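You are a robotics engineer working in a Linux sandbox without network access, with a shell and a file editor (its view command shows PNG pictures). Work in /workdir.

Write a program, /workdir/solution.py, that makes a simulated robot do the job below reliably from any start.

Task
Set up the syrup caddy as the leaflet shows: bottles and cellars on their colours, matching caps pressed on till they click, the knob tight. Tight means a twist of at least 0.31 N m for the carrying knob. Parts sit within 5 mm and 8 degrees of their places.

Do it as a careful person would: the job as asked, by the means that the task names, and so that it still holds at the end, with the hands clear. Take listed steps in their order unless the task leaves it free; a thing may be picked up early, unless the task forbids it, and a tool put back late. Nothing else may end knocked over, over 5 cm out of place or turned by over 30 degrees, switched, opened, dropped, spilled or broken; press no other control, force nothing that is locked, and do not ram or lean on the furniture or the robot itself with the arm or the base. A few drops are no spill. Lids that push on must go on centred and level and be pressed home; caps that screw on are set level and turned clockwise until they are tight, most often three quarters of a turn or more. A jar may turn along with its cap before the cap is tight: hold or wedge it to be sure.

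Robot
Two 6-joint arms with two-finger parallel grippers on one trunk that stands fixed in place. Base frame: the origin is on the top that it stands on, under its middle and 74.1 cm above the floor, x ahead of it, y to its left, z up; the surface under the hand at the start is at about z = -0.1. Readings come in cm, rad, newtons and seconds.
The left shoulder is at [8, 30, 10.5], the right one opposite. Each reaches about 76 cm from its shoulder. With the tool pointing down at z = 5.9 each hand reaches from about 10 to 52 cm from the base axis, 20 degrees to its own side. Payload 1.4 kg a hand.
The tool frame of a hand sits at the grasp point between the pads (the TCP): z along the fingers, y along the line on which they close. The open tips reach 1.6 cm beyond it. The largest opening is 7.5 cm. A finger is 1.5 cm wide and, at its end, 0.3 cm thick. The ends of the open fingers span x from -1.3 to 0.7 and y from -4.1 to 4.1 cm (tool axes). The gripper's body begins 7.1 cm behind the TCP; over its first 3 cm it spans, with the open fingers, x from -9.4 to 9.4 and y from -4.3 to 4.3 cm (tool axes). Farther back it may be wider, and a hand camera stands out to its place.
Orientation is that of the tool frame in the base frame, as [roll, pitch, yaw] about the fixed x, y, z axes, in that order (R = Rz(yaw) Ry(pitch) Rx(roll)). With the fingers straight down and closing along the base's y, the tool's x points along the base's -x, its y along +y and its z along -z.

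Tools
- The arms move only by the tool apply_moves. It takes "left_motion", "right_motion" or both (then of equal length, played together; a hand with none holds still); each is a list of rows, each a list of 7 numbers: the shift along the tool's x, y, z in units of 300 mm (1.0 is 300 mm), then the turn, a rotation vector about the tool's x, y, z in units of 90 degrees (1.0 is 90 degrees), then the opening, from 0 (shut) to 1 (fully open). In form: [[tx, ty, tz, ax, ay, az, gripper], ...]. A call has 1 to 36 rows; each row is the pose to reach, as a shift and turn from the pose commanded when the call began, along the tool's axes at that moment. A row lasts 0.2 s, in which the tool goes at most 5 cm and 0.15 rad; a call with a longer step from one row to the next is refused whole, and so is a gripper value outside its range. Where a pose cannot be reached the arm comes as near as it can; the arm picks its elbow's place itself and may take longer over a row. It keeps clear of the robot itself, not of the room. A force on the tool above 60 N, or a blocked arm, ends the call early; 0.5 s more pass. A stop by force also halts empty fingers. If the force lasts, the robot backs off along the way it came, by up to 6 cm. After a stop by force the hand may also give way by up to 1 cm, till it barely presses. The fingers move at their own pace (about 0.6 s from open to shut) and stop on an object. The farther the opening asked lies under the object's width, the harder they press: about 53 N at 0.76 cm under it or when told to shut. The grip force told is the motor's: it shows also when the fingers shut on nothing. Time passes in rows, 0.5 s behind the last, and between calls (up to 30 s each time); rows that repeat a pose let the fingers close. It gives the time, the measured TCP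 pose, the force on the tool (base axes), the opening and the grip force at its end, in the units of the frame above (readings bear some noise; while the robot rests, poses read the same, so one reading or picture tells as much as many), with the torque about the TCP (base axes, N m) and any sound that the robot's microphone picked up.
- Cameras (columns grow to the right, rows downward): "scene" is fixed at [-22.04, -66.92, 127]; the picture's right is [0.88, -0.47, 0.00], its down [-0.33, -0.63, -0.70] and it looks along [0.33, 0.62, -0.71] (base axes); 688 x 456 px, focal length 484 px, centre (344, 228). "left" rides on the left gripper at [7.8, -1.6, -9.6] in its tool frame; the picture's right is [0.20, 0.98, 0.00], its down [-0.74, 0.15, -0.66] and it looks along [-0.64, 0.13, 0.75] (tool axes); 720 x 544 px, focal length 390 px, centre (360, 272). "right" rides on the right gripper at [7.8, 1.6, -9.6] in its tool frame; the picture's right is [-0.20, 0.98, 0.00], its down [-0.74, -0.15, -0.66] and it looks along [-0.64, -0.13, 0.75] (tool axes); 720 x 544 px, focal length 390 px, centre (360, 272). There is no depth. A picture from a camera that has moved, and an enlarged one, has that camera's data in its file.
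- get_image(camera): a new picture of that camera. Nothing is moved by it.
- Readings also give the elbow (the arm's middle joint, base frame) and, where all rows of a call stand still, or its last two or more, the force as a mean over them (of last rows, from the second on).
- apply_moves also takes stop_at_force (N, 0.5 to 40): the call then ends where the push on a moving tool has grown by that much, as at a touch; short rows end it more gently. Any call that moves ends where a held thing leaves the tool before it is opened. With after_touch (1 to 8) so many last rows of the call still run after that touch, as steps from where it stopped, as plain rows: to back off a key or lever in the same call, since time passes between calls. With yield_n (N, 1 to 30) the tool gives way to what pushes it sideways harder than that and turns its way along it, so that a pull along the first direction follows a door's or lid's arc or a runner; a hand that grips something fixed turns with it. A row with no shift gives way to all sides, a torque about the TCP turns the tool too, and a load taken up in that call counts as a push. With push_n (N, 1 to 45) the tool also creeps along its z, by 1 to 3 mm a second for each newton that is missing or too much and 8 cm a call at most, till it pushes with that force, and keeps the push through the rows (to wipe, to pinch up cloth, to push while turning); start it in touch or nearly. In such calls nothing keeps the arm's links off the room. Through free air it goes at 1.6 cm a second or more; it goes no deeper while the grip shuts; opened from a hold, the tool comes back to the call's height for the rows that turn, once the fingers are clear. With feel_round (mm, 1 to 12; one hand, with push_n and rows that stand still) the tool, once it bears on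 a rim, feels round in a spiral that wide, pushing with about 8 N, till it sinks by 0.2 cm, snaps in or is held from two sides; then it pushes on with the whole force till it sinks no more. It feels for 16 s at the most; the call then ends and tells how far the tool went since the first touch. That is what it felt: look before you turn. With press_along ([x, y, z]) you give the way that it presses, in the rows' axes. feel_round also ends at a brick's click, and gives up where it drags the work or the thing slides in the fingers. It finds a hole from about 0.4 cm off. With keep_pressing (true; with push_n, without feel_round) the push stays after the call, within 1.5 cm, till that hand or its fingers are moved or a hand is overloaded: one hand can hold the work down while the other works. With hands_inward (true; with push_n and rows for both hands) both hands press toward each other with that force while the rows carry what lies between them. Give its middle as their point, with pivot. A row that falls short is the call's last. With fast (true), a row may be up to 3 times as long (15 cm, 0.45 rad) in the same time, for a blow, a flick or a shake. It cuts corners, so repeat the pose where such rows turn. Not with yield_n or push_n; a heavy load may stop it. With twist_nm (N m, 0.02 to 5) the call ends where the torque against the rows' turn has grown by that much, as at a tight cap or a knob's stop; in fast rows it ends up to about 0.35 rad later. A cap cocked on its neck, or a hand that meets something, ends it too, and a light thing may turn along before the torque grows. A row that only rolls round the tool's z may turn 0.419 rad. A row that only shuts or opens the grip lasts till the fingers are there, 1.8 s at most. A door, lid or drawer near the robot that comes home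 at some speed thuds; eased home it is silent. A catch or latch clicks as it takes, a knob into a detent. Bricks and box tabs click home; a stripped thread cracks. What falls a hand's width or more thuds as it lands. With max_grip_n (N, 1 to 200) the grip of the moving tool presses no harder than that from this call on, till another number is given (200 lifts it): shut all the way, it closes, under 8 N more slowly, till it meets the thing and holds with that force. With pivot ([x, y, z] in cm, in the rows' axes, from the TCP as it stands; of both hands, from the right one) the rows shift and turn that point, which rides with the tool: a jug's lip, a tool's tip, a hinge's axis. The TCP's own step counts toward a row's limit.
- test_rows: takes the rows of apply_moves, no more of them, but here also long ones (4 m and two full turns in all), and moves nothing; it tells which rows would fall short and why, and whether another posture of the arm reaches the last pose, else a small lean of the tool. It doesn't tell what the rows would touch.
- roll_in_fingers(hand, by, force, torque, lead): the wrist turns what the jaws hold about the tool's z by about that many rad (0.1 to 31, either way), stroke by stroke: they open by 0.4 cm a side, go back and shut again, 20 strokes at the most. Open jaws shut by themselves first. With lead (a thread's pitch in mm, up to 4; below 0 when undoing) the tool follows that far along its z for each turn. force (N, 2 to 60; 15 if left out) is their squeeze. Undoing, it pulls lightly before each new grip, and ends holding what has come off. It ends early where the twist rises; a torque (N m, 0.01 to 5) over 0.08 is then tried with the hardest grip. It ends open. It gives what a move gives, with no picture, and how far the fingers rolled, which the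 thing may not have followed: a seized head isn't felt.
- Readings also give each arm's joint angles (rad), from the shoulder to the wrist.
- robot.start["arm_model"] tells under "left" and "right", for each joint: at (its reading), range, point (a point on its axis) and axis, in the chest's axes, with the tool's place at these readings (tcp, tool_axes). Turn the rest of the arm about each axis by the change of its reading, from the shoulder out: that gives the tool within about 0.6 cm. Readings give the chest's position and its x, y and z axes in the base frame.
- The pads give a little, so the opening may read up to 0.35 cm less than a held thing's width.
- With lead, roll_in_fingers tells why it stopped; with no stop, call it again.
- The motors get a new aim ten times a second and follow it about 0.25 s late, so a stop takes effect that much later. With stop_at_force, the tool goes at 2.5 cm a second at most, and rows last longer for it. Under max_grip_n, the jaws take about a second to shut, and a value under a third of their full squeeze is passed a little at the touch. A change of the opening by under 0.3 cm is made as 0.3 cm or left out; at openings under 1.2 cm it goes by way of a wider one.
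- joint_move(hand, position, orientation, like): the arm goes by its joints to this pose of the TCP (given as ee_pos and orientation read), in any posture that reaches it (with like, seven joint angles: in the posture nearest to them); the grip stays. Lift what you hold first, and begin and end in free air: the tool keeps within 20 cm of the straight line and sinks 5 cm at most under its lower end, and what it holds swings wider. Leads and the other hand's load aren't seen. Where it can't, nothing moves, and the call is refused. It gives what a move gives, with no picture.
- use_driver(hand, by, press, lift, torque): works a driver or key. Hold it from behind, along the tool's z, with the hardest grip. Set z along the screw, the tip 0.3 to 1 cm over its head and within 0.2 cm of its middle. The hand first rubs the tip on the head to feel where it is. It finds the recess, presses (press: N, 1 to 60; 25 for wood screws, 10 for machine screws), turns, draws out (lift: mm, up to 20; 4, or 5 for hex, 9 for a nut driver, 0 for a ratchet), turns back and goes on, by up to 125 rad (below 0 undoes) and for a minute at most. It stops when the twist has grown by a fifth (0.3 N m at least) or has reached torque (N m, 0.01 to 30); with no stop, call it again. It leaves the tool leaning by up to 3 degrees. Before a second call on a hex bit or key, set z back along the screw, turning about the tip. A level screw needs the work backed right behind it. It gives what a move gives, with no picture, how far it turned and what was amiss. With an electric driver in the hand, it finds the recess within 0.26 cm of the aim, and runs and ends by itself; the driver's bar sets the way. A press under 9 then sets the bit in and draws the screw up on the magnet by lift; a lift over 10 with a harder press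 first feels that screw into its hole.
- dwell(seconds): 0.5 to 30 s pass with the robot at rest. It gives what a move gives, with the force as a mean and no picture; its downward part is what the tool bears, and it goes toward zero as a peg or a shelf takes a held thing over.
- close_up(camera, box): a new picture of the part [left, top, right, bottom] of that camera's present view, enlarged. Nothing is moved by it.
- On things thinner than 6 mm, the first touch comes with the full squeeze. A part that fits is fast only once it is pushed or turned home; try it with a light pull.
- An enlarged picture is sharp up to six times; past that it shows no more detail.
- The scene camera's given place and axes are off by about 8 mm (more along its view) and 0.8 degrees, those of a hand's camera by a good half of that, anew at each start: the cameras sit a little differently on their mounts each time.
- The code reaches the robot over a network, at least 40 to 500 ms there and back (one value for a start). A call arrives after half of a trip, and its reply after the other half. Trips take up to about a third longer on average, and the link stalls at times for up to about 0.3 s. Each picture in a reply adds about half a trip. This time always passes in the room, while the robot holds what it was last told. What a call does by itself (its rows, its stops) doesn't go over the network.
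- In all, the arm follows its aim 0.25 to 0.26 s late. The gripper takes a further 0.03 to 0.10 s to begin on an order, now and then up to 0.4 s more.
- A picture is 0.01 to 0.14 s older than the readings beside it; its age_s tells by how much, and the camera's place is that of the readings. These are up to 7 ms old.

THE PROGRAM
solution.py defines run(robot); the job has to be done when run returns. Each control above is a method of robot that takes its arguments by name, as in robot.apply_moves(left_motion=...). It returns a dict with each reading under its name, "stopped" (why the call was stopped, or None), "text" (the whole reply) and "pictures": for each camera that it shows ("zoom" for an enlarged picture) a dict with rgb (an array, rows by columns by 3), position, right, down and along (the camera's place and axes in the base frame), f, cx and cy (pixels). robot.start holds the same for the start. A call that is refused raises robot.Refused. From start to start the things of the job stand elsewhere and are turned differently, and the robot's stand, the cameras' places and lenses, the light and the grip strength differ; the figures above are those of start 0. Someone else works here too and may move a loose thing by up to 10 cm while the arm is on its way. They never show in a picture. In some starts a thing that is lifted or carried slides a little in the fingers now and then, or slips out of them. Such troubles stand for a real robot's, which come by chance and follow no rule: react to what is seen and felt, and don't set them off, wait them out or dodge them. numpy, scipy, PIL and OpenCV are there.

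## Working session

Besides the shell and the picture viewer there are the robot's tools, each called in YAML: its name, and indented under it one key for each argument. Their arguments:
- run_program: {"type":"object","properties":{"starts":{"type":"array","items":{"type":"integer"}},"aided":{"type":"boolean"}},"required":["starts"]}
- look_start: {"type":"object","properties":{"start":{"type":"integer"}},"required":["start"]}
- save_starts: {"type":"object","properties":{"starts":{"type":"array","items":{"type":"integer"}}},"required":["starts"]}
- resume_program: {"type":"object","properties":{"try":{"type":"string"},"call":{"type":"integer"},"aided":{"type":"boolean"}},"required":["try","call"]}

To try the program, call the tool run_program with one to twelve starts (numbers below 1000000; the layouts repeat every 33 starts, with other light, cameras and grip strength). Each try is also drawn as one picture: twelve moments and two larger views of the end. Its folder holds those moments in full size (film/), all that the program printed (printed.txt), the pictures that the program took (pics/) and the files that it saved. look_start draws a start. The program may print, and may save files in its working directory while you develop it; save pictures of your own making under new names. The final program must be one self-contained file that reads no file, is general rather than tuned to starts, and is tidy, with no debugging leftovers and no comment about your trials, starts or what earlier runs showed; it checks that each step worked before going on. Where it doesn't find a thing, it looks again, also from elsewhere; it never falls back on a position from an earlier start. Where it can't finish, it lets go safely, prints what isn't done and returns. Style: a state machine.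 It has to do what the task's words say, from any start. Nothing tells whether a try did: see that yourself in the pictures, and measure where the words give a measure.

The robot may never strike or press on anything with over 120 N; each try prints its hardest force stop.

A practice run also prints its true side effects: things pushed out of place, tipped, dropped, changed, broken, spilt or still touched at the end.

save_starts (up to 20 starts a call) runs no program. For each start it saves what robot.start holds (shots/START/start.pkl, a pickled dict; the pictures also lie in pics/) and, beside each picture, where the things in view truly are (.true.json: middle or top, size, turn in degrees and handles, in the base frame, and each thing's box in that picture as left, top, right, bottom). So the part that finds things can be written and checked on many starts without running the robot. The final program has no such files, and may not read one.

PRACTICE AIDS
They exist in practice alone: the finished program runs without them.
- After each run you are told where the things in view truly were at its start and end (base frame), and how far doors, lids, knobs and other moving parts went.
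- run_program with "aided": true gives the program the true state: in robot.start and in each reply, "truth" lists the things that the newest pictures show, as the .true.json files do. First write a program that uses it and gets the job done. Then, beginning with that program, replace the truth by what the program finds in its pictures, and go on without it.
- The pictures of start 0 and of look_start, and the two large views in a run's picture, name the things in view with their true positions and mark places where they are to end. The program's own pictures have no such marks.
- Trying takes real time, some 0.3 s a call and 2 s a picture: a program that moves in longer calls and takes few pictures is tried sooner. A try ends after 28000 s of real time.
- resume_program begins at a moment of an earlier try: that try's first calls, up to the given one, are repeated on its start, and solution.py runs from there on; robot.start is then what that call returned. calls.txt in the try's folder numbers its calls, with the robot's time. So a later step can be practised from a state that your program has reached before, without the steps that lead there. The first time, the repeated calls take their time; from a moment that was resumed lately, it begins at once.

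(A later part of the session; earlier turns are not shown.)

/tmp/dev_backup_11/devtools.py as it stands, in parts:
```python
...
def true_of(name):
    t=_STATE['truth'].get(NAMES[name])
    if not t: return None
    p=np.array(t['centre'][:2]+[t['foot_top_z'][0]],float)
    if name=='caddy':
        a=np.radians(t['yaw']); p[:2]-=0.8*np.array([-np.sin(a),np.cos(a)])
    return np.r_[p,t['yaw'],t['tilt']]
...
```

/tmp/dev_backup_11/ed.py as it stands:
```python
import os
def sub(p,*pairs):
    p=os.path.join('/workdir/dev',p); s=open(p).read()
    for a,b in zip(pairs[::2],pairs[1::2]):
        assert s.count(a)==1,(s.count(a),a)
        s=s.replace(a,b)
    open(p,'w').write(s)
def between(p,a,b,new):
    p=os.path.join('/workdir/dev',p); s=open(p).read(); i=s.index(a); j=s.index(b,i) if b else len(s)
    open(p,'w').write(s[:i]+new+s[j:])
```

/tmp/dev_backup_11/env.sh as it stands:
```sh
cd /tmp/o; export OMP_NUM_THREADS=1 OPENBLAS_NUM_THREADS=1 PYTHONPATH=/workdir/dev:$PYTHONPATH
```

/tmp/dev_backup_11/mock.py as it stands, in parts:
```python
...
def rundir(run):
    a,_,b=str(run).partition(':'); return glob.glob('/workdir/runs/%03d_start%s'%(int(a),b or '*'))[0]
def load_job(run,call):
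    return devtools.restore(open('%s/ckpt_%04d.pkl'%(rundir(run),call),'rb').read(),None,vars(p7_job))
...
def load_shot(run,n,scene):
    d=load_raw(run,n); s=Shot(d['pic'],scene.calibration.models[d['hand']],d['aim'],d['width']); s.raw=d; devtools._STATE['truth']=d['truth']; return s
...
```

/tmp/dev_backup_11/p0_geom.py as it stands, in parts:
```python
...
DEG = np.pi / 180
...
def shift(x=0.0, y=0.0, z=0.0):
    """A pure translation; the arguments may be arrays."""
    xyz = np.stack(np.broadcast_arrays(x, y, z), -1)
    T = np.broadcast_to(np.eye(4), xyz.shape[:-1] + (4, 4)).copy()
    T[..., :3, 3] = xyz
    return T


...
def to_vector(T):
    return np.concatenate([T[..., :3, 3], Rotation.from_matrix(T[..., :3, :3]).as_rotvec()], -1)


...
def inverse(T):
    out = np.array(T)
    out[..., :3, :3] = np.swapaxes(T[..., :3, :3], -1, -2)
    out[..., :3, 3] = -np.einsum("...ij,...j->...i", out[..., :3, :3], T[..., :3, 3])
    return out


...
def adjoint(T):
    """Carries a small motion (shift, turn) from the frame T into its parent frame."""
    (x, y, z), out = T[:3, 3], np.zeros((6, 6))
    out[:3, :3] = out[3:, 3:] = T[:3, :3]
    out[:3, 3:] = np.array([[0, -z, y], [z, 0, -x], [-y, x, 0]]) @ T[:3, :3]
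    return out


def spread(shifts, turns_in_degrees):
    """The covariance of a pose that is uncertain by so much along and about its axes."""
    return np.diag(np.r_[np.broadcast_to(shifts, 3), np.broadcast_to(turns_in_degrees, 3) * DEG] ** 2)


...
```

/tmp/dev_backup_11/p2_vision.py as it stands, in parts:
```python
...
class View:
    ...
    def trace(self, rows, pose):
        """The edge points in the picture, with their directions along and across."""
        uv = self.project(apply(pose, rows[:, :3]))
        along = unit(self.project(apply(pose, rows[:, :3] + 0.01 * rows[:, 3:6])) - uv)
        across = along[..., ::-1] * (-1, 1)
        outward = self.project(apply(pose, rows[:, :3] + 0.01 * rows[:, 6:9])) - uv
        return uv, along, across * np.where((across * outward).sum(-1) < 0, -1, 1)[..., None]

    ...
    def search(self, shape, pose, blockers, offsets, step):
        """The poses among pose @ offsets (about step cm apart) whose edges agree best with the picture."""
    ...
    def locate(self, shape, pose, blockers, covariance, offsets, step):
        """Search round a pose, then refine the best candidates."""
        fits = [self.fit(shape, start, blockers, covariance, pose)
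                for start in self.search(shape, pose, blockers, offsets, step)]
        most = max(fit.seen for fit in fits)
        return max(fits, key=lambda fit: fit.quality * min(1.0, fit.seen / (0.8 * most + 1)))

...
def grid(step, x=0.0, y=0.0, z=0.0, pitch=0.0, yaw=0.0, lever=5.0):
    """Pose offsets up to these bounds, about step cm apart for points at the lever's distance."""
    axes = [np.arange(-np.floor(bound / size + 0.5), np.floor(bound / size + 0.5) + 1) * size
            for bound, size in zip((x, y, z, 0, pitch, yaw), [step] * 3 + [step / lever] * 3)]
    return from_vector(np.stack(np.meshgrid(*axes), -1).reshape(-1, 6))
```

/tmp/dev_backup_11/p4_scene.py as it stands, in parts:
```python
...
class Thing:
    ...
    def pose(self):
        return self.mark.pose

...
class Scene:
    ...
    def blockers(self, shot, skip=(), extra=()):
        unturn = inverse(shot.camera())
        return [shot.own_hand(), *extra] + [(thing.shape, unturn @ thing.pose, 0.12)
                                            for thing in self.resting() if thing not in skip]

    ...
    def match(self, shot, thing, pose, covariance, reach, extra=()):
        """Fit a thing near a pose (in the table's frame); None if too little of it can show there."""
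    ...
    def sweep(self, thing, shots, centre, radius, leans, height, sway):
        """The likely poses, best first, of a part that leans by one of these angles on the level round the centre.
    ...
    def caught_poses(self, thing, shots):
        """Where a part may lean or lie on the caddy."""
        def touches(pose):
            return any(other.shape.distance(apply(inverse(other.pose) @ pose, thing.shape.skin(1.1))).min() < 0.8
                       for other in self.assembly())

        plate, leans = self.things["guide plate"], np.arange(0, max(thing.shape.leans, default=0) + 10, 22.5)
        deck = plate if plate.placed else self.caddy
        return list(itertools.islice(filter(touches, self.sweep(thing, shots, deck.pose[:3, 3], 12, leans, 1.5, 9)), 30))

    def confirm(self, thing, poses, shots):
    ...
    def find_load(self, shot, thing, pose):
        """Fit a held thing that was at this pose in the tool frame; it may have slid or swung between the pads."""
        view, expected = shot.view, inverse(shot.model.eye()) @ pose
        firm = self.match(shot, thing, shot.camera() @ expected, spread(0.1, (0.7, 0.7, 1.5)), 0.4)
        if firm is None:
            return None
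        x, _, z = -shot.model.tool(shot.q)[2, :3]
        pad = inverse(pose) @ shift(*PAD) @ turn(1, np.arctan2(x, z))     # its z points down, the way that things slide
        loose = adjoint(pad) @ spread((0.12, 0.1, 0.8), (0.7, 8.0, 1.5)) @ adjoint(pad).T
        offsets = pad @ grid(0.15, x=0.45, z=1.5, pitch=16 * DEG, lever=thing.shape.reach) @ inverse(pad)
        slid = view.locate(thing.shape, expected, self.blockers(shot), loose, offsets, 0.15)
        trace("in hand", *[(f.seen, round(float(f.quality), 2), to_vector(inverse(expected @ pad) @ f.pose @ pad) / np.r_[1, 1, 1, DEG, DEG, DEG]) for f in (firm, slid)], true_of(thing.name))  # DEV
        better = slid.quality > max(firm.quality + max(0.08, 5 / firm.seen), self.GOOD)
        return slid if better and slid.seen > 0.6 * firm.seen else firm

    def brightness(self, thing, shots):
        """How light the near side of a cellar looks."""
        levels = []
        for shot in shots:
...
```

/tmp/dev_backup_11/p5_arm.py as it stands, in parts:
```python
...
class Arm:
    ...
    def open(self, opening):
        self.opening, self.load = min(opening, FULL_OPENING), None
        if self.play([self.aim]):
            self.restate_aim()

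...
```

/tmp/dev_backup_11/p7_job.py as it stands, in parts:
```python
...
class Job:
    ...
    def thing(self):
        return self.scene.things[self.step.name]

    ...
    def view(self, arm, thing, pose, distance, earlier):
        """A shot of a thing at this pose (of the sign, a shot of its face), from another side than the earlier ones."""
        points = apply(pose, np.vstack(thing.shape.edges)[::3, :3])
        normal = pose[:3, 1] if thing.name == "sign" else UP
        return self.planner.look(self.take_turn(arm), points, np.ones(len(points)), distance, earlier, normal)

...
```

```bash
cd /workdir/dev; . ./env.sh; cat > /tmp/o/e1.py <<'EOF'
from ed import *
sub('p4_scene.py',
"""        return list(itertools.islice(filter(touches, self.sweep(thing, shots, deck.pose[:3, 3], 12, leans, 1.5, 9)), 30))
""",
"""        poses = self.sweep(thing, shots, deck.pose[:3, 3], 12, leans, 1.5, 9)
        return list(itertools.islice(filter(touches, poses), 30))
""",
"""        loose = adjoint(pad) @ spread((0.12, 0.1, 0.8), (0.7, 8.0, 1.5)) @ adjoint(pad).T
        offsets = pad @ grid(0.15, x=0.45, z=1.5, pitch=16 * DEG, lever=thing.shape.reach) @ inverse(pad)
        slid = view.locate(thing.shape, expected, self.blockers(shot), loose, offsets, 0.15)
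        trace("in hand", *[(f.seen, round(float(f.quality), 2), to_vector(inverse(expected @ pad) @ f.pose @ pad) / np.r_[1, 1, 1, DEG, DEG, DEG]) for f in (firm, slid)], true_of(thing.name))  # DEV
        better = slid.quality > max(firm.quality + max(0.08, 5 / firm.seen), self.GOOD)
        return slid if better and slid.seen > 0.6 * firm.seen else firm
""",
"""        loose = adjoint(pad) @ spread((0.12, 0.1, 0.8), (0.7, 8.0, 1.5)) @ adjoint(pad).T
        offsets = pad @ grid(0.15, x=0.45, z=1.5, pitch=16 * DEG, lever=thing.shape.reach) @ inverse(pad)
        for sunk in (0.0, 2.0) if firm.quality < self.GOOD else (0.0,):
            lower = expected @ pad @ shift(z=sunk) @ inverse(pad)
            slid = view.locate(thing.shape, lower, self.blockers(shot), loose, offsets, 0.15)
            trace("in hand", *[(f.seen, round(float(f.quality), 2), to_vector(inverse(expected @ pad) @ f.pose @ pad) / np.r_[1, 1, 1, DEG, DEG, DEG]) for f in (firm, slid)], true_of(thing.name))  # DEV
            if slid.quality > max(firm.quality + max(0.08, 5 / firm.seen), self.GOOD) and slid.seen > 0.6 * firm.seen:
                return slid
        return firm
""")
EOF
python /tmp/o/e1.py
cat > /tmp/o/tl.py <<'EOF'
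import sys,re,os
from mock import *
for run in sys.argv[1:]:
    d=rundir(run); lines=open(d+'/trace.txt').read().split('\n'); ck=None; n=None
    for l in lines:
        m=re.match(r'\[(\d+)\|.*?\] (.*)',l)
        if not m: continue
        c,t=int(m[1]),m[2]
        if t.startswith('====='): ck=c
        if t.startswith('shot '): n=int(t.split()[1])
        if t.startswith('in hand'):
            q=float(re.search(r'\(\d+, ([\d.]+)',t)[1])
            if q>=0.55: continue
            job,_=load_job(run,ck); shot=load_shot(run,n,job.scene); th=job.scene.things[shot.raw['load']]
            print(run,c,th.name,'was',t[:200])
            f=job.scene.find_load(shot,th,shot.raw['load_pose']); print('   ->',f.seen,round(f.quality,2))
EOF
python /tmp/o/tl.py 57:234 $(ls /workdir/runs | grep -E '^05[03]' | sed 's/_start/:/') 2>&1 | cut -c1-230
```

```text
57:234 175 white cellar was in hand (78, 0.34, array([-0.14,  0.23, -0.14,  1.03,  0.37, -0.  ])) (108, 0.46, array([  0.19,   0.02,   1.51,  -1.25, -11.7 ,  -0.01])) [ 36.9  -1.1   2.4 -77.    1. ]
[173|468|1] in hand (78, 0.34, array([-0.14,  0.23, -0.14,  1.03,  0.37, -0.  ])) (108, 0.46, array([  0.19,   0.02,   1.51,  -1.25, -11.7 ,  -0.01])) [ 36.9  -1.1   2.4 -77.    1. ]
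[173|468|1] in hand (78, 0.34, array([-0.14,  0.23, -0.14,  1.03,  0.37, -0.  ])) (98, 0.92, array([ 0.18,  0.08,  2.26, -0.8 , -0.88, -0.06])) [ 36.9  -1.1   2.4 -77.    1. ]
   -> 98 0.92
57:234 178 white cellar was in hand (83, 0.36, array([ 0.18, -0.03,  0.2 ,  0.57, -0.18, -0.  ])) (83, 0.51, array([ 0.23, -0.13,  1.02, -1.34, -3.75, -0.09])) [ 37.   -1.5   1.5 -76.    3. ]
[173|468|1] in hand (83, 0.27, array([ 0.3 , -0.1 ,  0.22, -0.31,  0.46,  0.  ])) (74, 0.41, array([-0.11, -0.05,  0.58, -0.06,  5.84,  0.12])) [ 37.   -1.5   1.5 -76.    3. ]
[173|468|1] in hand (83, 0.27, array([ 0.3 , -0.1 ,  0.22, -0.31,  0.46,  0.  ])) (93, 0.65, array([ 0.03, -0.05,  2.69,  0.25, -2.84,  0.01])) [ 37.   -1.5   1.5 -76.    3. ]
   -> 93 0.65
57:234 186 white cellar was in hand (77, 0.32, array([-0.18,  0.05, -0.17,  0.01,  0.72,  0.02])) (77, 0.41, array([-0.02, -0.06,  1.28,  0.11,  1.64,  0.02])) [ 37.   -1.3   2.  -77.    3. ]
[184|486|1] in hand (77, 0.32, array([-0.18,  0.05, -0.17,  0.01,  0.72,  0.02])) (77, 0.41, array([-0.02, -0.06,  1.28,  0.11,  1.64,  0.02])) [ 37.   -1.3   2.  -77.    3. ]
[184|486|1] in hand (77, 0.32, array([-0.18,  0.05, -0.17,  0.01,  0.72,  0.02])) (99, 0.64, array([-0.09, -0.04,  2.39, -0.12, -2.67,  0.04])) [ 37.   -1.3   2.  -77.    3. ]
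   -> 99 0.64
57:234 189 white cellar was in hand (77, 0.32, array([0.09, 0.  , 0.03, 0.92, 0.14, 0.01])) (90, 0.32, array([ 0.31, -0.02,  0.9 ,  0.32, -6.17, -0.17])) [ 36.9  -1.4   1.5 -77.    3. ]
[184|486|1] in hand (77, 0.31, array([ 0.11, -0.03,  0.04,  0.39,  0.29,  0.01])) (89, 0.32, array([ 0.29, -0.  ,  0.92,  0.19, -6.67, -0.18])) [ 36.9  -1.4   1.5 -77.    3. ]
[184|486|1] in hand (77, 0.31, array([ 0.11, -0.03,  0.04,  0.39,  0.29,  0.01])) (94, 0.61, array([-0.  , -0.07,  2.65, -0.45, -3.13, -0.01])) [ 36.9  -1.4   1.5 -77.    3. ]
   -> 94 0.61
57:234 206 white cellar was in hand (81, 0.29, array([ 0.12, -0.04,  0.11, -0.28,  0.34,  0.01])) (95, 0.41, array([ 0.12, -0.08,  0.97, -1.53, -3.9 , -0.12])) [ 37.   -1.3   1.9 -78.    2. ]
[203|528|1] in hand (81, 0.29, array([ 0.12, -0.04,  0.11, -0.28,  0.34,  0.01])) (95, 0.41, array([ 0.12, -0.08,  0.97, -1.53, -3.9 , -0.12])) [ 37.   -1.3   1.9 -78.    2. ]
[203|528|1] in hand (81, 0.29, array([ 0.12, -0.04,  0.11, -0.28,  0.34,  0.01])) (94, 0.64, array([-0.02, -0.09,  2.56, -0.84, -2.05,  0.02])) [ 37.   -1.3   1.9 -78.    2. ]
   -> 94 0.64
57:234 208 white cellar was in hand (79, 0.41, array([-0.11, -0.02, -0.1 , -0.82,  0.22,  0.01])) (77, 0.47, array([-0.06, -0.06,  1.18, -1.07, -0.63, -0.03])) [ 37.   -1.2   1.9 -78.    2. ]
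[203|528|1] in hand (79, 0.4, array([-0.11, -0.01, -0.1 , -0.76,  0.33,  0.01])) (77, 0.5, array([-0.07, -0.06,  1.2 , -1.04, -0.56, -0.03])) [ 37.   -1.2   1.9 -78.    2. ]
[203|528|2] in hand (79, 0.4, array([-0.11, -0.01, -0.1 , -0.76,  0.33,  0.01])) (93, 0.62, array([-0.11, -0.07,  2.45, -0.53, -1.11,  0.01])) [ 37.   -1.2   1.9 -78.    2. ]
   -> 93 0.62
050:198 471 green bottle was in hand (95, 0.48, array([ 0.33, -0.03,  0.07, -0.57, -1.68,  0.03])) (94, 0.84, array([ 0.17,  0.01,  0.37,  0.27, -0.31, -0.01])) [ 29.9   6.3   4.6 -25.    0. ]
[469|852|2] in hand (95, 0.48, array([ 0.33, -0.03,  0.07, -0.57, -1.68,  0.03])) (94, 0.84, array([ 0.17,  0.01,  0.37,  0.27, -0.31, -0.01])) [ 29.9   6.3   4.6 -25.    0. ]
   -> 94 0.84
050:206 97 guide plate was in hand (190, 0.34, array([0.29, 0.13, 0.17, 0.36, 0.79, 0.19])) (192, 0.91, array([-0.18, -0.04,  0.48,  0.11, -0.74, -1.24])) [38.3  8.5 14.1 21.   0. ]
[95|256|2] in hand (190, 0.34, array([0.29, 0.13, 0.17, 0.36, 0.79, 0.19])) (192, 0.91, array([-0.18, -0.04,  0.48,  0.11, -0.74, -1.24])) [38.3  8.5 14.1 21.   0. ]
   -> 192 0.91
050:214 655 yellow cap was in hand (77, 0.22, array([ 0.14,  0.53, -0.06,  0.85, -0.61,  0.01])) (86, 0.15, array([ 0.02,  0.04,  0.2 ,  0.07, -9.73,  0.04])) [  20.8    4.5   11.7 -154.     1. ]
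[653|1392|2] in hand (77, 0.22, array([ 0.14,  0.53, -0.06,  0.85, -0.61,  0.01])) (86, 0.15, array([ 0.02,  0.04,  0.2 ,  0.07, -9.73,  0.04])) [  20.8    4.5   11.7 -154.     1. ]
[653|1392|2] in hand (77, 0.22, array([ 0.14,  0.53, -0.06,  0.85, -0.61,  0.01])) (83, 0.14, array([-0.25,  0.02,  0.54,  0.21,  0.93, -0.49])) [  20.8    4.5   11.7 -154.     1. ]
   -> 77 0.22
050:214 667 yellow cap was in hand (76, 0.2, array([ 0.13,  0.51, -0.08,  0.54, -0.35, -0.  ])) (84, 0.15, array([ 0.14,  0.04, -0.05,  0.1 ,  0.76,  0.3 ])) [  20.9    4.5   11.7 -154.     0. ]
[663|1422|2] in hand (76, 0.2, array([ 0.13,  0.51, -0.08,  0.54, -0.35, -0.  ])) (84, 0.15, array([ 0.14,  0.04, -0.05,  0.1 ,  0.76,  0.3 ])) [  20.9    4.5   11.7 -154.     0. ]
[663|1422|2] in hand (76, 0.2, array([ 0.13,  0.51, -0.08,  0.54, -0.35, -0.  ])) (75, 0.15, array([ -0.05,   0.03,   0.48,   0.08, -15.71,  -0.12])) [  20.9    4.5   11.7 -154.     0. ]
   -> 76 0.2
050:216 66 short spacer was in hand (64, 0.53, array([ 0.05, -0.07, -0.19,  0.14, -0.85, -0.01])) (64, 0.53, array([ 0.22, -0.04, -0.34,  0.78, -3.72, -0.08])) [ 22.3 -23.   15.4  33.    0. ]
[64|179|2] in hand (64, 0.53, array([ 0.05, -0.07, -0.19,  0.14, -0.85, -0.01])) (64, 0.53, array([ 0.22, -0.04, -0.34,  0.78, -3.72, -0.08])) [ 22.3 -23.   15.4  33.    0. ]
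[64|179|2] in hand (64, 0.53, array([ 0.05, -0.07, -0.19,  0.14, -0.85, -0.01])) (64, 0.44, array([-0.47, -0.18,  0.48, -0.32,  5.73,  0.17])) [ 22.3 -23.   15.4  33.    0. ]
   -> 64 0.53
050:216 482 green bottle was in hand (72, 0.12, array([-0.2 , -0.04,  0.02, -0.07,  0.87,  0.03])) (68, 0.88, array([ 0.11,  0.01, -0.14, -2.22, 14.83,  0.08])) [ 21.8 -30.    4.2 -79.   16. ]
[480|874|3] in hand (72, 0.12, array([-0.2 , -0.04,  0.02, -0.07,  0.87,  0.03])) (68, 0.88, array([ 0.11,  0.01, -0.14, -2.22, 14.83,  0.08])) [ 21.8 -30.    4.2 -79.   16. ]
   -> 68 0.88
053:201 63 short spacer was in hand (68, 0.41, array([-0.03,  0.04,  0.01,  0.34, -0.19,  0.  ])) (69, 0.38, array([-0.1 ,  0.01,  0.02, -0.59,  3.63,  0.01])) [ 33.   -1.2  14.6 -19.    0. ]
[61|176|3] in hand (68, 0.41, array([-0.03,  0.04,  0.01,  0.34, -0.19,  0.  ])) (69, 0.38, array([-0.1 ,  0.01,  0.02, -0.59,  3.63,  0.01])) [ 33.   -1.2  14.6 -19.    0. ]
[61|176|3] in hand (68, 0.41, array([-0.03,  0.04,  0.01,  0.34, -0.19,  0.  ])) (71, 0.41, array([-0.14,  0.01,  0.06, -0.5 ,  4.18, -0.  ])) [ 33.   -1.2  14.6 -19.    0. ]
   -> 68 0.41
053:201 66 short spacer was in hand (68, 0.44, array([-0.  ,  0.  ,  0.  ,  0.22, -0.1 ,  0.01])) (70, 0.44, array([ 0.1 ,  0.01, -0.01,  0.61, -4.7 , -0.02])) [ 33.   -0.9  14.6 -19.    0. ]
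[61|176|3] in hand (68, 0.44, array([ 0.  ,  0.  ,  0.01,  0.23, -0.09,  0.  ])) (70, 0.46, array([ 0.1 ,  0.01,  0.  ,  0.6 , -4.63, -0.02])) [ 33.   -0.9  14.6 -19.    0. ]
[61|176|3] in hand (68, 0.44, array([ 0.  ,  0.  ,  0.01,  0.23, -0.09,  0.  ])) (70, 0.4, array([-0.17, -0.02,  0.1 , -0.08,  5.4 ,  0.03])) [ 33.   -0.9  14.6 -19.    0. ]
   -> 68 0.44
053:202 65 short spacer was in hand (75, 0.45, array([-0.02,  0.03, -0.01,  0.31, -1.33,  0.  ])) (74, 0.47, array([ 0.08,  0.04, -0.1 ,  0.29, -2.49, -0.02])) [ 26.3 -11.4  15.2 -78.    1. ]
[63|174|3] in hand (75, 0.45, array([-0.02,  0.03, -0.01,  0.31, -1.33,  0.  ])) (74, 0.47, array([ 0.08,  0.04, -0.1 ,  0.29, -2.49, -0.02])) [ 26.3 -11.4  15.2 -78.    1. ]
[63|174|3] in hand (75, 0.45, array([-0.02,  0.03, -0.01,  0.31, -1.33,  0.  ])) (74, 0.32, array([-0.23,  0.  ,  0.31,  0.45, -1.3 , -0.  ])) [ 26.3 -11.4  15.2 -78.    1. ]
   -> 75 0.45
053:202 68 short spacer was in hand (74, 0.47, array([ 0.  , -0.  ,  0.01,  0.07, -0.78, -0.  ])) (72, 0.56, array([ 0.28,  0.06, -0.34,  0.35, -2.32, -0.03])) [ 26.1 -11.3  15.3 -78.    1. ]
[63|174|3] in hand (73, 0.42, array([ 0.02,  0.01, -0.04,  0.19, -0.51,  0.  ])) (72, 0.57, array([ 0.29,  0.06, -0.35,  0.36, -2.36, -0.03])) [ 26.1 -11.3  15.3 -78.    1. ]
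   -> 72 0.57
053:204 69 short spacer was in hand (67, 0.54, array([ 0.14, -0.06, -0.1 ,  0.31, -0.74,  0.  ])) (70, 0.54, array([ 0.14, -0.05, -0.11, -0.07, -2.95, -0.04])) [39.5  6.  15.2 93.   1. ]
[67|212|3] in hand (67, 0.54, array([ 0.14, -0.06, -0.1 ,  0.31, -0.74,  0.  ])) (70, 0.54, array([ 0.14, -0.05, -0.11, -0.07, -2.95, -0.04])) [39.5  6.  15.2 93.   1. ]
[67|212|3] in hand (67, 0.54, array([ 0.14, -0.06, -0.1 ,  0.31, -0.74,  0.  ])) (67, 0.6, array([-0.15,  0.07,  0.43,  0.51, 17.04,  0.06])) [39.5  6.  15.2 93.   1. ]
   -> 67 0.54
053:204 107 short spacer was in hand (68, 0.5, array([-0.01,  0.01,  0.  ,  0.01, -0.49,  0.  ])) (68, 0.6, array([-0.01,  0.01, -0.01, -0.23, -1.31,  0.03])) [39.6  6.2 14.8 94.   2. ]
[105|275|3] in hand (68, 0.5, array([-0.01,  0.01,  0.  ,  0.01, -0.49,  0.  ])) (68, 0.6, array([-0.01,  0.01, -0.01, -0.23, -1.31,  0.03])) [39.6  6.2 14.8 94.   2. ]
   -> 68 0.6
053:204 207 long spacer was in hand (42, 0.33, array([ 0.14,  0.08,  0.1 , -0.15, -0.24, -0.  ])) (41, 0.8, array([ 0.12,  0.01, -0.09, -0.65, 14.78,  0.04])) [  39.2    6.7   14.8 -178.    17. ]
[205|465|3] in hand (42, 0.33, array([ 0.14,  0.08,  0.1 , -0.15, -0.24, -0.  ])) (41, 0.8, array([ 0.12,  0.01, -0.09, -0.65, 14.78,  0.04])) [  39.2    6.7   14.8 -178.    17. ]
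   -> 41 0.8
053:231 66 short spacer was in hand (64, 0.5, array([-0.04,  0.  , -0.06,  0.01, -0.26, -0.01])) (64, 0.61, array([ 0.12,  0.03, -0.21,  0.24, -1.9 ,  0.  ])) [  26.     0.7   15.4 -111.     0. ]
[64|187|3] in hand (64, 0.5, array([-0.04,  0.  , -0.06,  0.01, -0.26, -0.01])) (64, 0.61, array([ 0.12,  0.03, -0.21,  0.24, -1.9 ,  0.  ])) [  26.     0.7   15.4 -111.     0. ]
   -> 64 0.61
053:231 128 white cellar was in hand (84, 0.37, array([ 0.21, -0.08,  0.16,  0.99, -0.73,  0.03])) (90, 1.08, array([ 0.01, -0.06,  1.63,  1.18, -0.78,  0.07])) [  27.8   -3.1    3.9 -108.     2. ]
[126|296|4] in hand (84, 0.37, array([ 0.21, -0.08,  0.16,  0.99, -0.73,  0.03])) (90, 1.08, array([ 0.01, -0.06,  1.63,  1.18, -0.78,  0.07])) [  27.8   -3.1    3.9 -108.     2. ]
   -> 90 1.08
053:236 568 red cap was in hand (72, 0.51, array([-0.07, -0.05, -0.04,  0.02, -0.24, -0.02])) (72, 0.5, array([-0.04, -0.06, -0.1 ,  0.06, -0.92, -0.02])) [ 14.4  15.7  11.3 137.    0. ]
[566|1264|4] in hand (72, 0.51, array([-0.07, -0.05, -0.04,  0.02, -0.24, -0.02])) (72, 0.5, array([-0.04, -0.06, -0.1 ,  0.06, -0.92, -0.02])) [ 14.4  15.7  11.3 137.    0. ]
[566|1264|4] in hand (72, 0.51, array([-0.07, -0.05, -0.04,  0.02, -0.24, -0.02])) (72, 0.5, array([-0.05, -0.05, -0.08,  0.09, -0.85, -0.01])) [ 14.4  15.7  11.3 137.    0. ]
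   -> 72 0.51
053:236 570 red cap was in hand (72, 0.5, array([-0.01,  0.  , -0.  ,  0.09, -0.18, -0.  ])) (72, 0.51, array([ 0.01,  0.  , -0.04,  0.03, -0.5 ,  0.  ])) [ 14.4  15.7  11.  137.    0. ]
[566|1264|4] in hand (72, 0.53, array([-0.01,  0.  ,  0.  ,  0.15, -0.18, -0.  ])) (72, 0.51, array([ 0.01,  0.  , -0.05,  0.03, -0.52,  0.01])) [ 14.4  15.7  11.  137.    0. ]
[566|1264|4] in hand (72, 0.53, array([-0.01,  0.  ,  0.  ,  0.15, -0.18, -0.  ])) (72, 0.49, array([-0.  , -0.  , -0.01, -0.  , -0.35, -0.01])) [ 14.4  15.7  11.  137.    0. ]
   -> 72 0.53
```

```bash
cd /workdir/runs; grep -n "TROUBLE\|=====" 050_start206/trace.txt | sed -n 1,40p | cut -c1-200; cat ../dev/x_topple.py; cat ../dev/judge.py
```

```text
1:[0|0|0] ===== begin None
2:[6|9|1] ===== calibrate None
21:[33|82|8] ===== calibrate None
37:[57|145|15] ===== survey None
72:[57|145|47] ===== next_step None
73:[57|145|47] ===== pick short spacer
84:[66|194|50] ===== line_up short spacer
95:[71|201|51] ===== insert short spacer
102:[76|210|51] ===== release short spacer
103:[78|214|51] ===== check short spacer
120:[86|237|54] ===== next_step short spacer
121:[86|237|54] ===== pick guide plate
132:[95|256|56] ===== line_up guide plate
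143:[100|265|57] ===== insert guide plate
150:[105|275|57] ===== release guide plate
151:[107|278|57] ===== check guide plate
156:[108|278|57] ===== next_step guide plate
157:[108|278|57] ===== pick black cellar
167:[116|295|60] ===== line_up black cellar
178:[121|302|61] ===== insert black cellar
185:[125|308|62] ===== release black cellar
186:[127|311|62] ===== check black cellar
191:[128|311|62] ===== next_step black cellar
192:[128|311|62] ===== pick white cellar
204:[136|326|64] TROUBLE pick stopped in row 7 (left hand): the held thing left the tool; the commanded pose is now the measured one [ 28.6  35.8  -0.4 -93.   90. ]
205:[136|326|64] ===== recover white cellar
206:[138|328|64] ===== survey white cellar
217:[146|345|88] ===== next_step white cellar
218:[146|345|88] ===== pick white cellar
223:[148|378|120] TROUBLE pick things are not where they were [ 28.6  36.4  -0.6 -93.   90. ]
224:[148|378|120] ===== recover white cellar
225:[150|382|120] ===== survey white cellar
234:[157|397|122] ===== next_step white cellar
235:[157|397|122] ===== pick white cellar
246:[165|441|155] ===== set_down white cellar
248:[169|450|156] ===== next_step white cellar
249:[169|450|156] ===== pick white cellar
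257:[176|465|159] ===== set_down white cellar
259:[180|475|159] ===== next_step white cellar
260:[180|475|159] ===== pick white cellar

# practice only: knock parts over by letting go of them while tilted
TOPPLE=dict(TOPPLE_LIST)
_line_up=Job.line_up
def line_up(self):
    if self.step.name in TOPPLE:
        heading,height,tilt,*off=TOPPLE.pop(self.step.name); off=np.array(off or (0,0)); arm=self.arm; best=None
        for dh in (0,30,-30,60,-60,90,-90,120,-120,150,-150,180):
            R=turn(2,(heading+dh)*DEG)@turn(1,-tilt*DEG)@turn(2,-(heading+dh)*DEG)
            for spin in range(0,360,15):
                T=shift(*self.spot[:2,3]+off,height)@R@turn(2,spin*DEG)@shift(*-self.thing.shape.middle)@inverse(arm.load_pose); q=arm.model.joints_for(T)
                if arm.model.room(q)>.05 and self.planner.clearance(arm,q)>.7 and self.planner.try_travel(arm,q):
                    trace('TOPPLING',heading+dh); load=arm.load; arm.open(7.0); arm.play([arm.aim]*4); arm.load=load; arm.news+='left the tool'; raise Moved('dropped for practice')
        trace('could not topple')
    return _line_up(self)
Job.line_up=line_up
"""judge.py RUN : final errors by the last known truth (aided runs)"""
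from mock import *
import sys,os
for d in sorted(glob.glob('/workdir/runs/%03d_start*'%int(sys.argv[1])),key=lambda d:int(d.split('start')[-1])):
    n=d.split('start')[-1]; last=sorted(glob.glob(d+'/ckpt_*'))[-1]; job,_=load_job('%s:%s'%(sys.argv[1],n),int(last[-8:-4]))
    c=true_of('caddy'); C=shift(c[0],c[1],c[2]+1.2)@turn(2,c[3]*DEG); out=[]
    for st in STEPS:
        k=st.name.split(); at=np.r_[SPOTS[k[0]],CAP_SEAT*(k[1]=='cap')] if k[0] in SPOTS else st.seat[:3,3]
        p=true_of(st.name); e=apply(inverse(C),p[:3])-at
        out.append((np.linalg.norm(e),p[4],st.name))
    print(n,'plate yaw',wrap(true_of('guide plate')[3]-c[3],180),' '.join('%s %.2f/%d'%(s,e,t) for e,t,s in sorted(out)[::-1] if e>.25 or t>2))
```

```bash
cd /workdir/dev; python build.py dev "stop=long spacer" resume 50:206 138
```

```text
try 050_start206 call 138
2554 lines
```

resume_program:
  try: "050_start206"
  call: 138
  aided: true

```text
start 206: the program ran to its end; ended at 538 s after 67 calls; force stops 0; side effects: none; picture: runs/058_start206/film.png
truly, at the start (base frame, cm): syrup caddy base middle [37.8, 9.6, 6.9], turned 20.0 degrees; maple syrup bottle middle [44.0, 26.9, 4.9], turned -82.0 degrees; cherry syrup bottle middle [42.0, 40.8, 4.9], turned -82.0 degrees; blueberry syrup bottle middle [44.6, 34.3, 4.9], turned 95.0 degrees; apple syrup bottle middle [36.3, 36.4, 4.9], turned -82.0 degrees; small salt cellar middle [23.6, 35.1, 3.8], turned -82.0 degrees; small pepper cellar middle [24.8, 27.2, 3.8], turned -82.0 degrees; guide plate middle [47.9, -15.0, 2.6], turned -82.0 degrees; short spacer middle [37.9, -15.6, 1.4], turned 48.0 degrees; hotcake sign middle [31.4, -21.9, 3.8], turned -82.0 degrees; yellow pour cap middle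 [30.1, 39.0, 1.7], turned -82.0 degrees; red pour cap middle [26.2, 22.1, 1.7], turned 107.0 degrees; blue pour cap middle [31.1, 32.1, 1.7], turned -82.0 degrees; green pour cap middle [32.8, 26.0, 1.7], turned 18.0 degrees; carrying knob middle [37.7, -23.0, 2.0], turned -82.0 degrees; grey drying tray middle [34.1, 32.6, 0.2], turned -82.0 degrees
truly, at the end (base frame, cm): syrup caddy base middle [37.8, 9.6, 6.9], turned 20.0 degrees; maple syrup bottle middle [44.0, 26.9, 4.9], turned -82.0 degrees; cherry syrup bottle middle [42.0, 40.8, 4.9], turned -82.0 degrees; blueberry syrup bottle middle [44.6, 34.3, 4.9], turned 95.0 degrees; apple syrup bottle middle [36.3, 36.4, 4.9], turned -82.0 degrees; small salt cellar middle [39.4, 5.2, 4.6], turned -159.0 degrees; small pepper cellar middle [36.7, 12.7, 4.6], turned -153.0 degrees; guide plate middle [38.1, 8.8, 5.1], turned 20.0 degrees; long spacer middle [29.3, -13.1, 3.1], turned -95.0 degrees; hotcake sign middle [31.4, -21.9, 3.8], turned -82.0 degrees; yellow pour cap middle [30.2, 39.6, 1.7], turned -78.0 degrees; blue pour cap middle [32.4, 30.8, 1.7], turned -62.0 degrees; green pour cap middle [32.8, 26.0, 1.7], turned 18.0 degrees; carrying knob middle [37.7, -23.0, 2.0], turned -82.0 degrees; syrup caddy leaflet middle [61.4, 11.8, 13.0], turned -82.0 degrees; brown drying tray middle [41.2, -15.9, 0.5], turned -82.0 degrees
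pick: things are not where they were
```

```bash
cd /workdir/dev; python build.py final; awk 'length>120' ../solution.py; cp ../solution.py /tmp/final_a.py; python build.py dev; df -h /workdir | tail -1
```

```text
2415 lines
2553 lines
/dev/vda        252G   33G   50G  40% /
```

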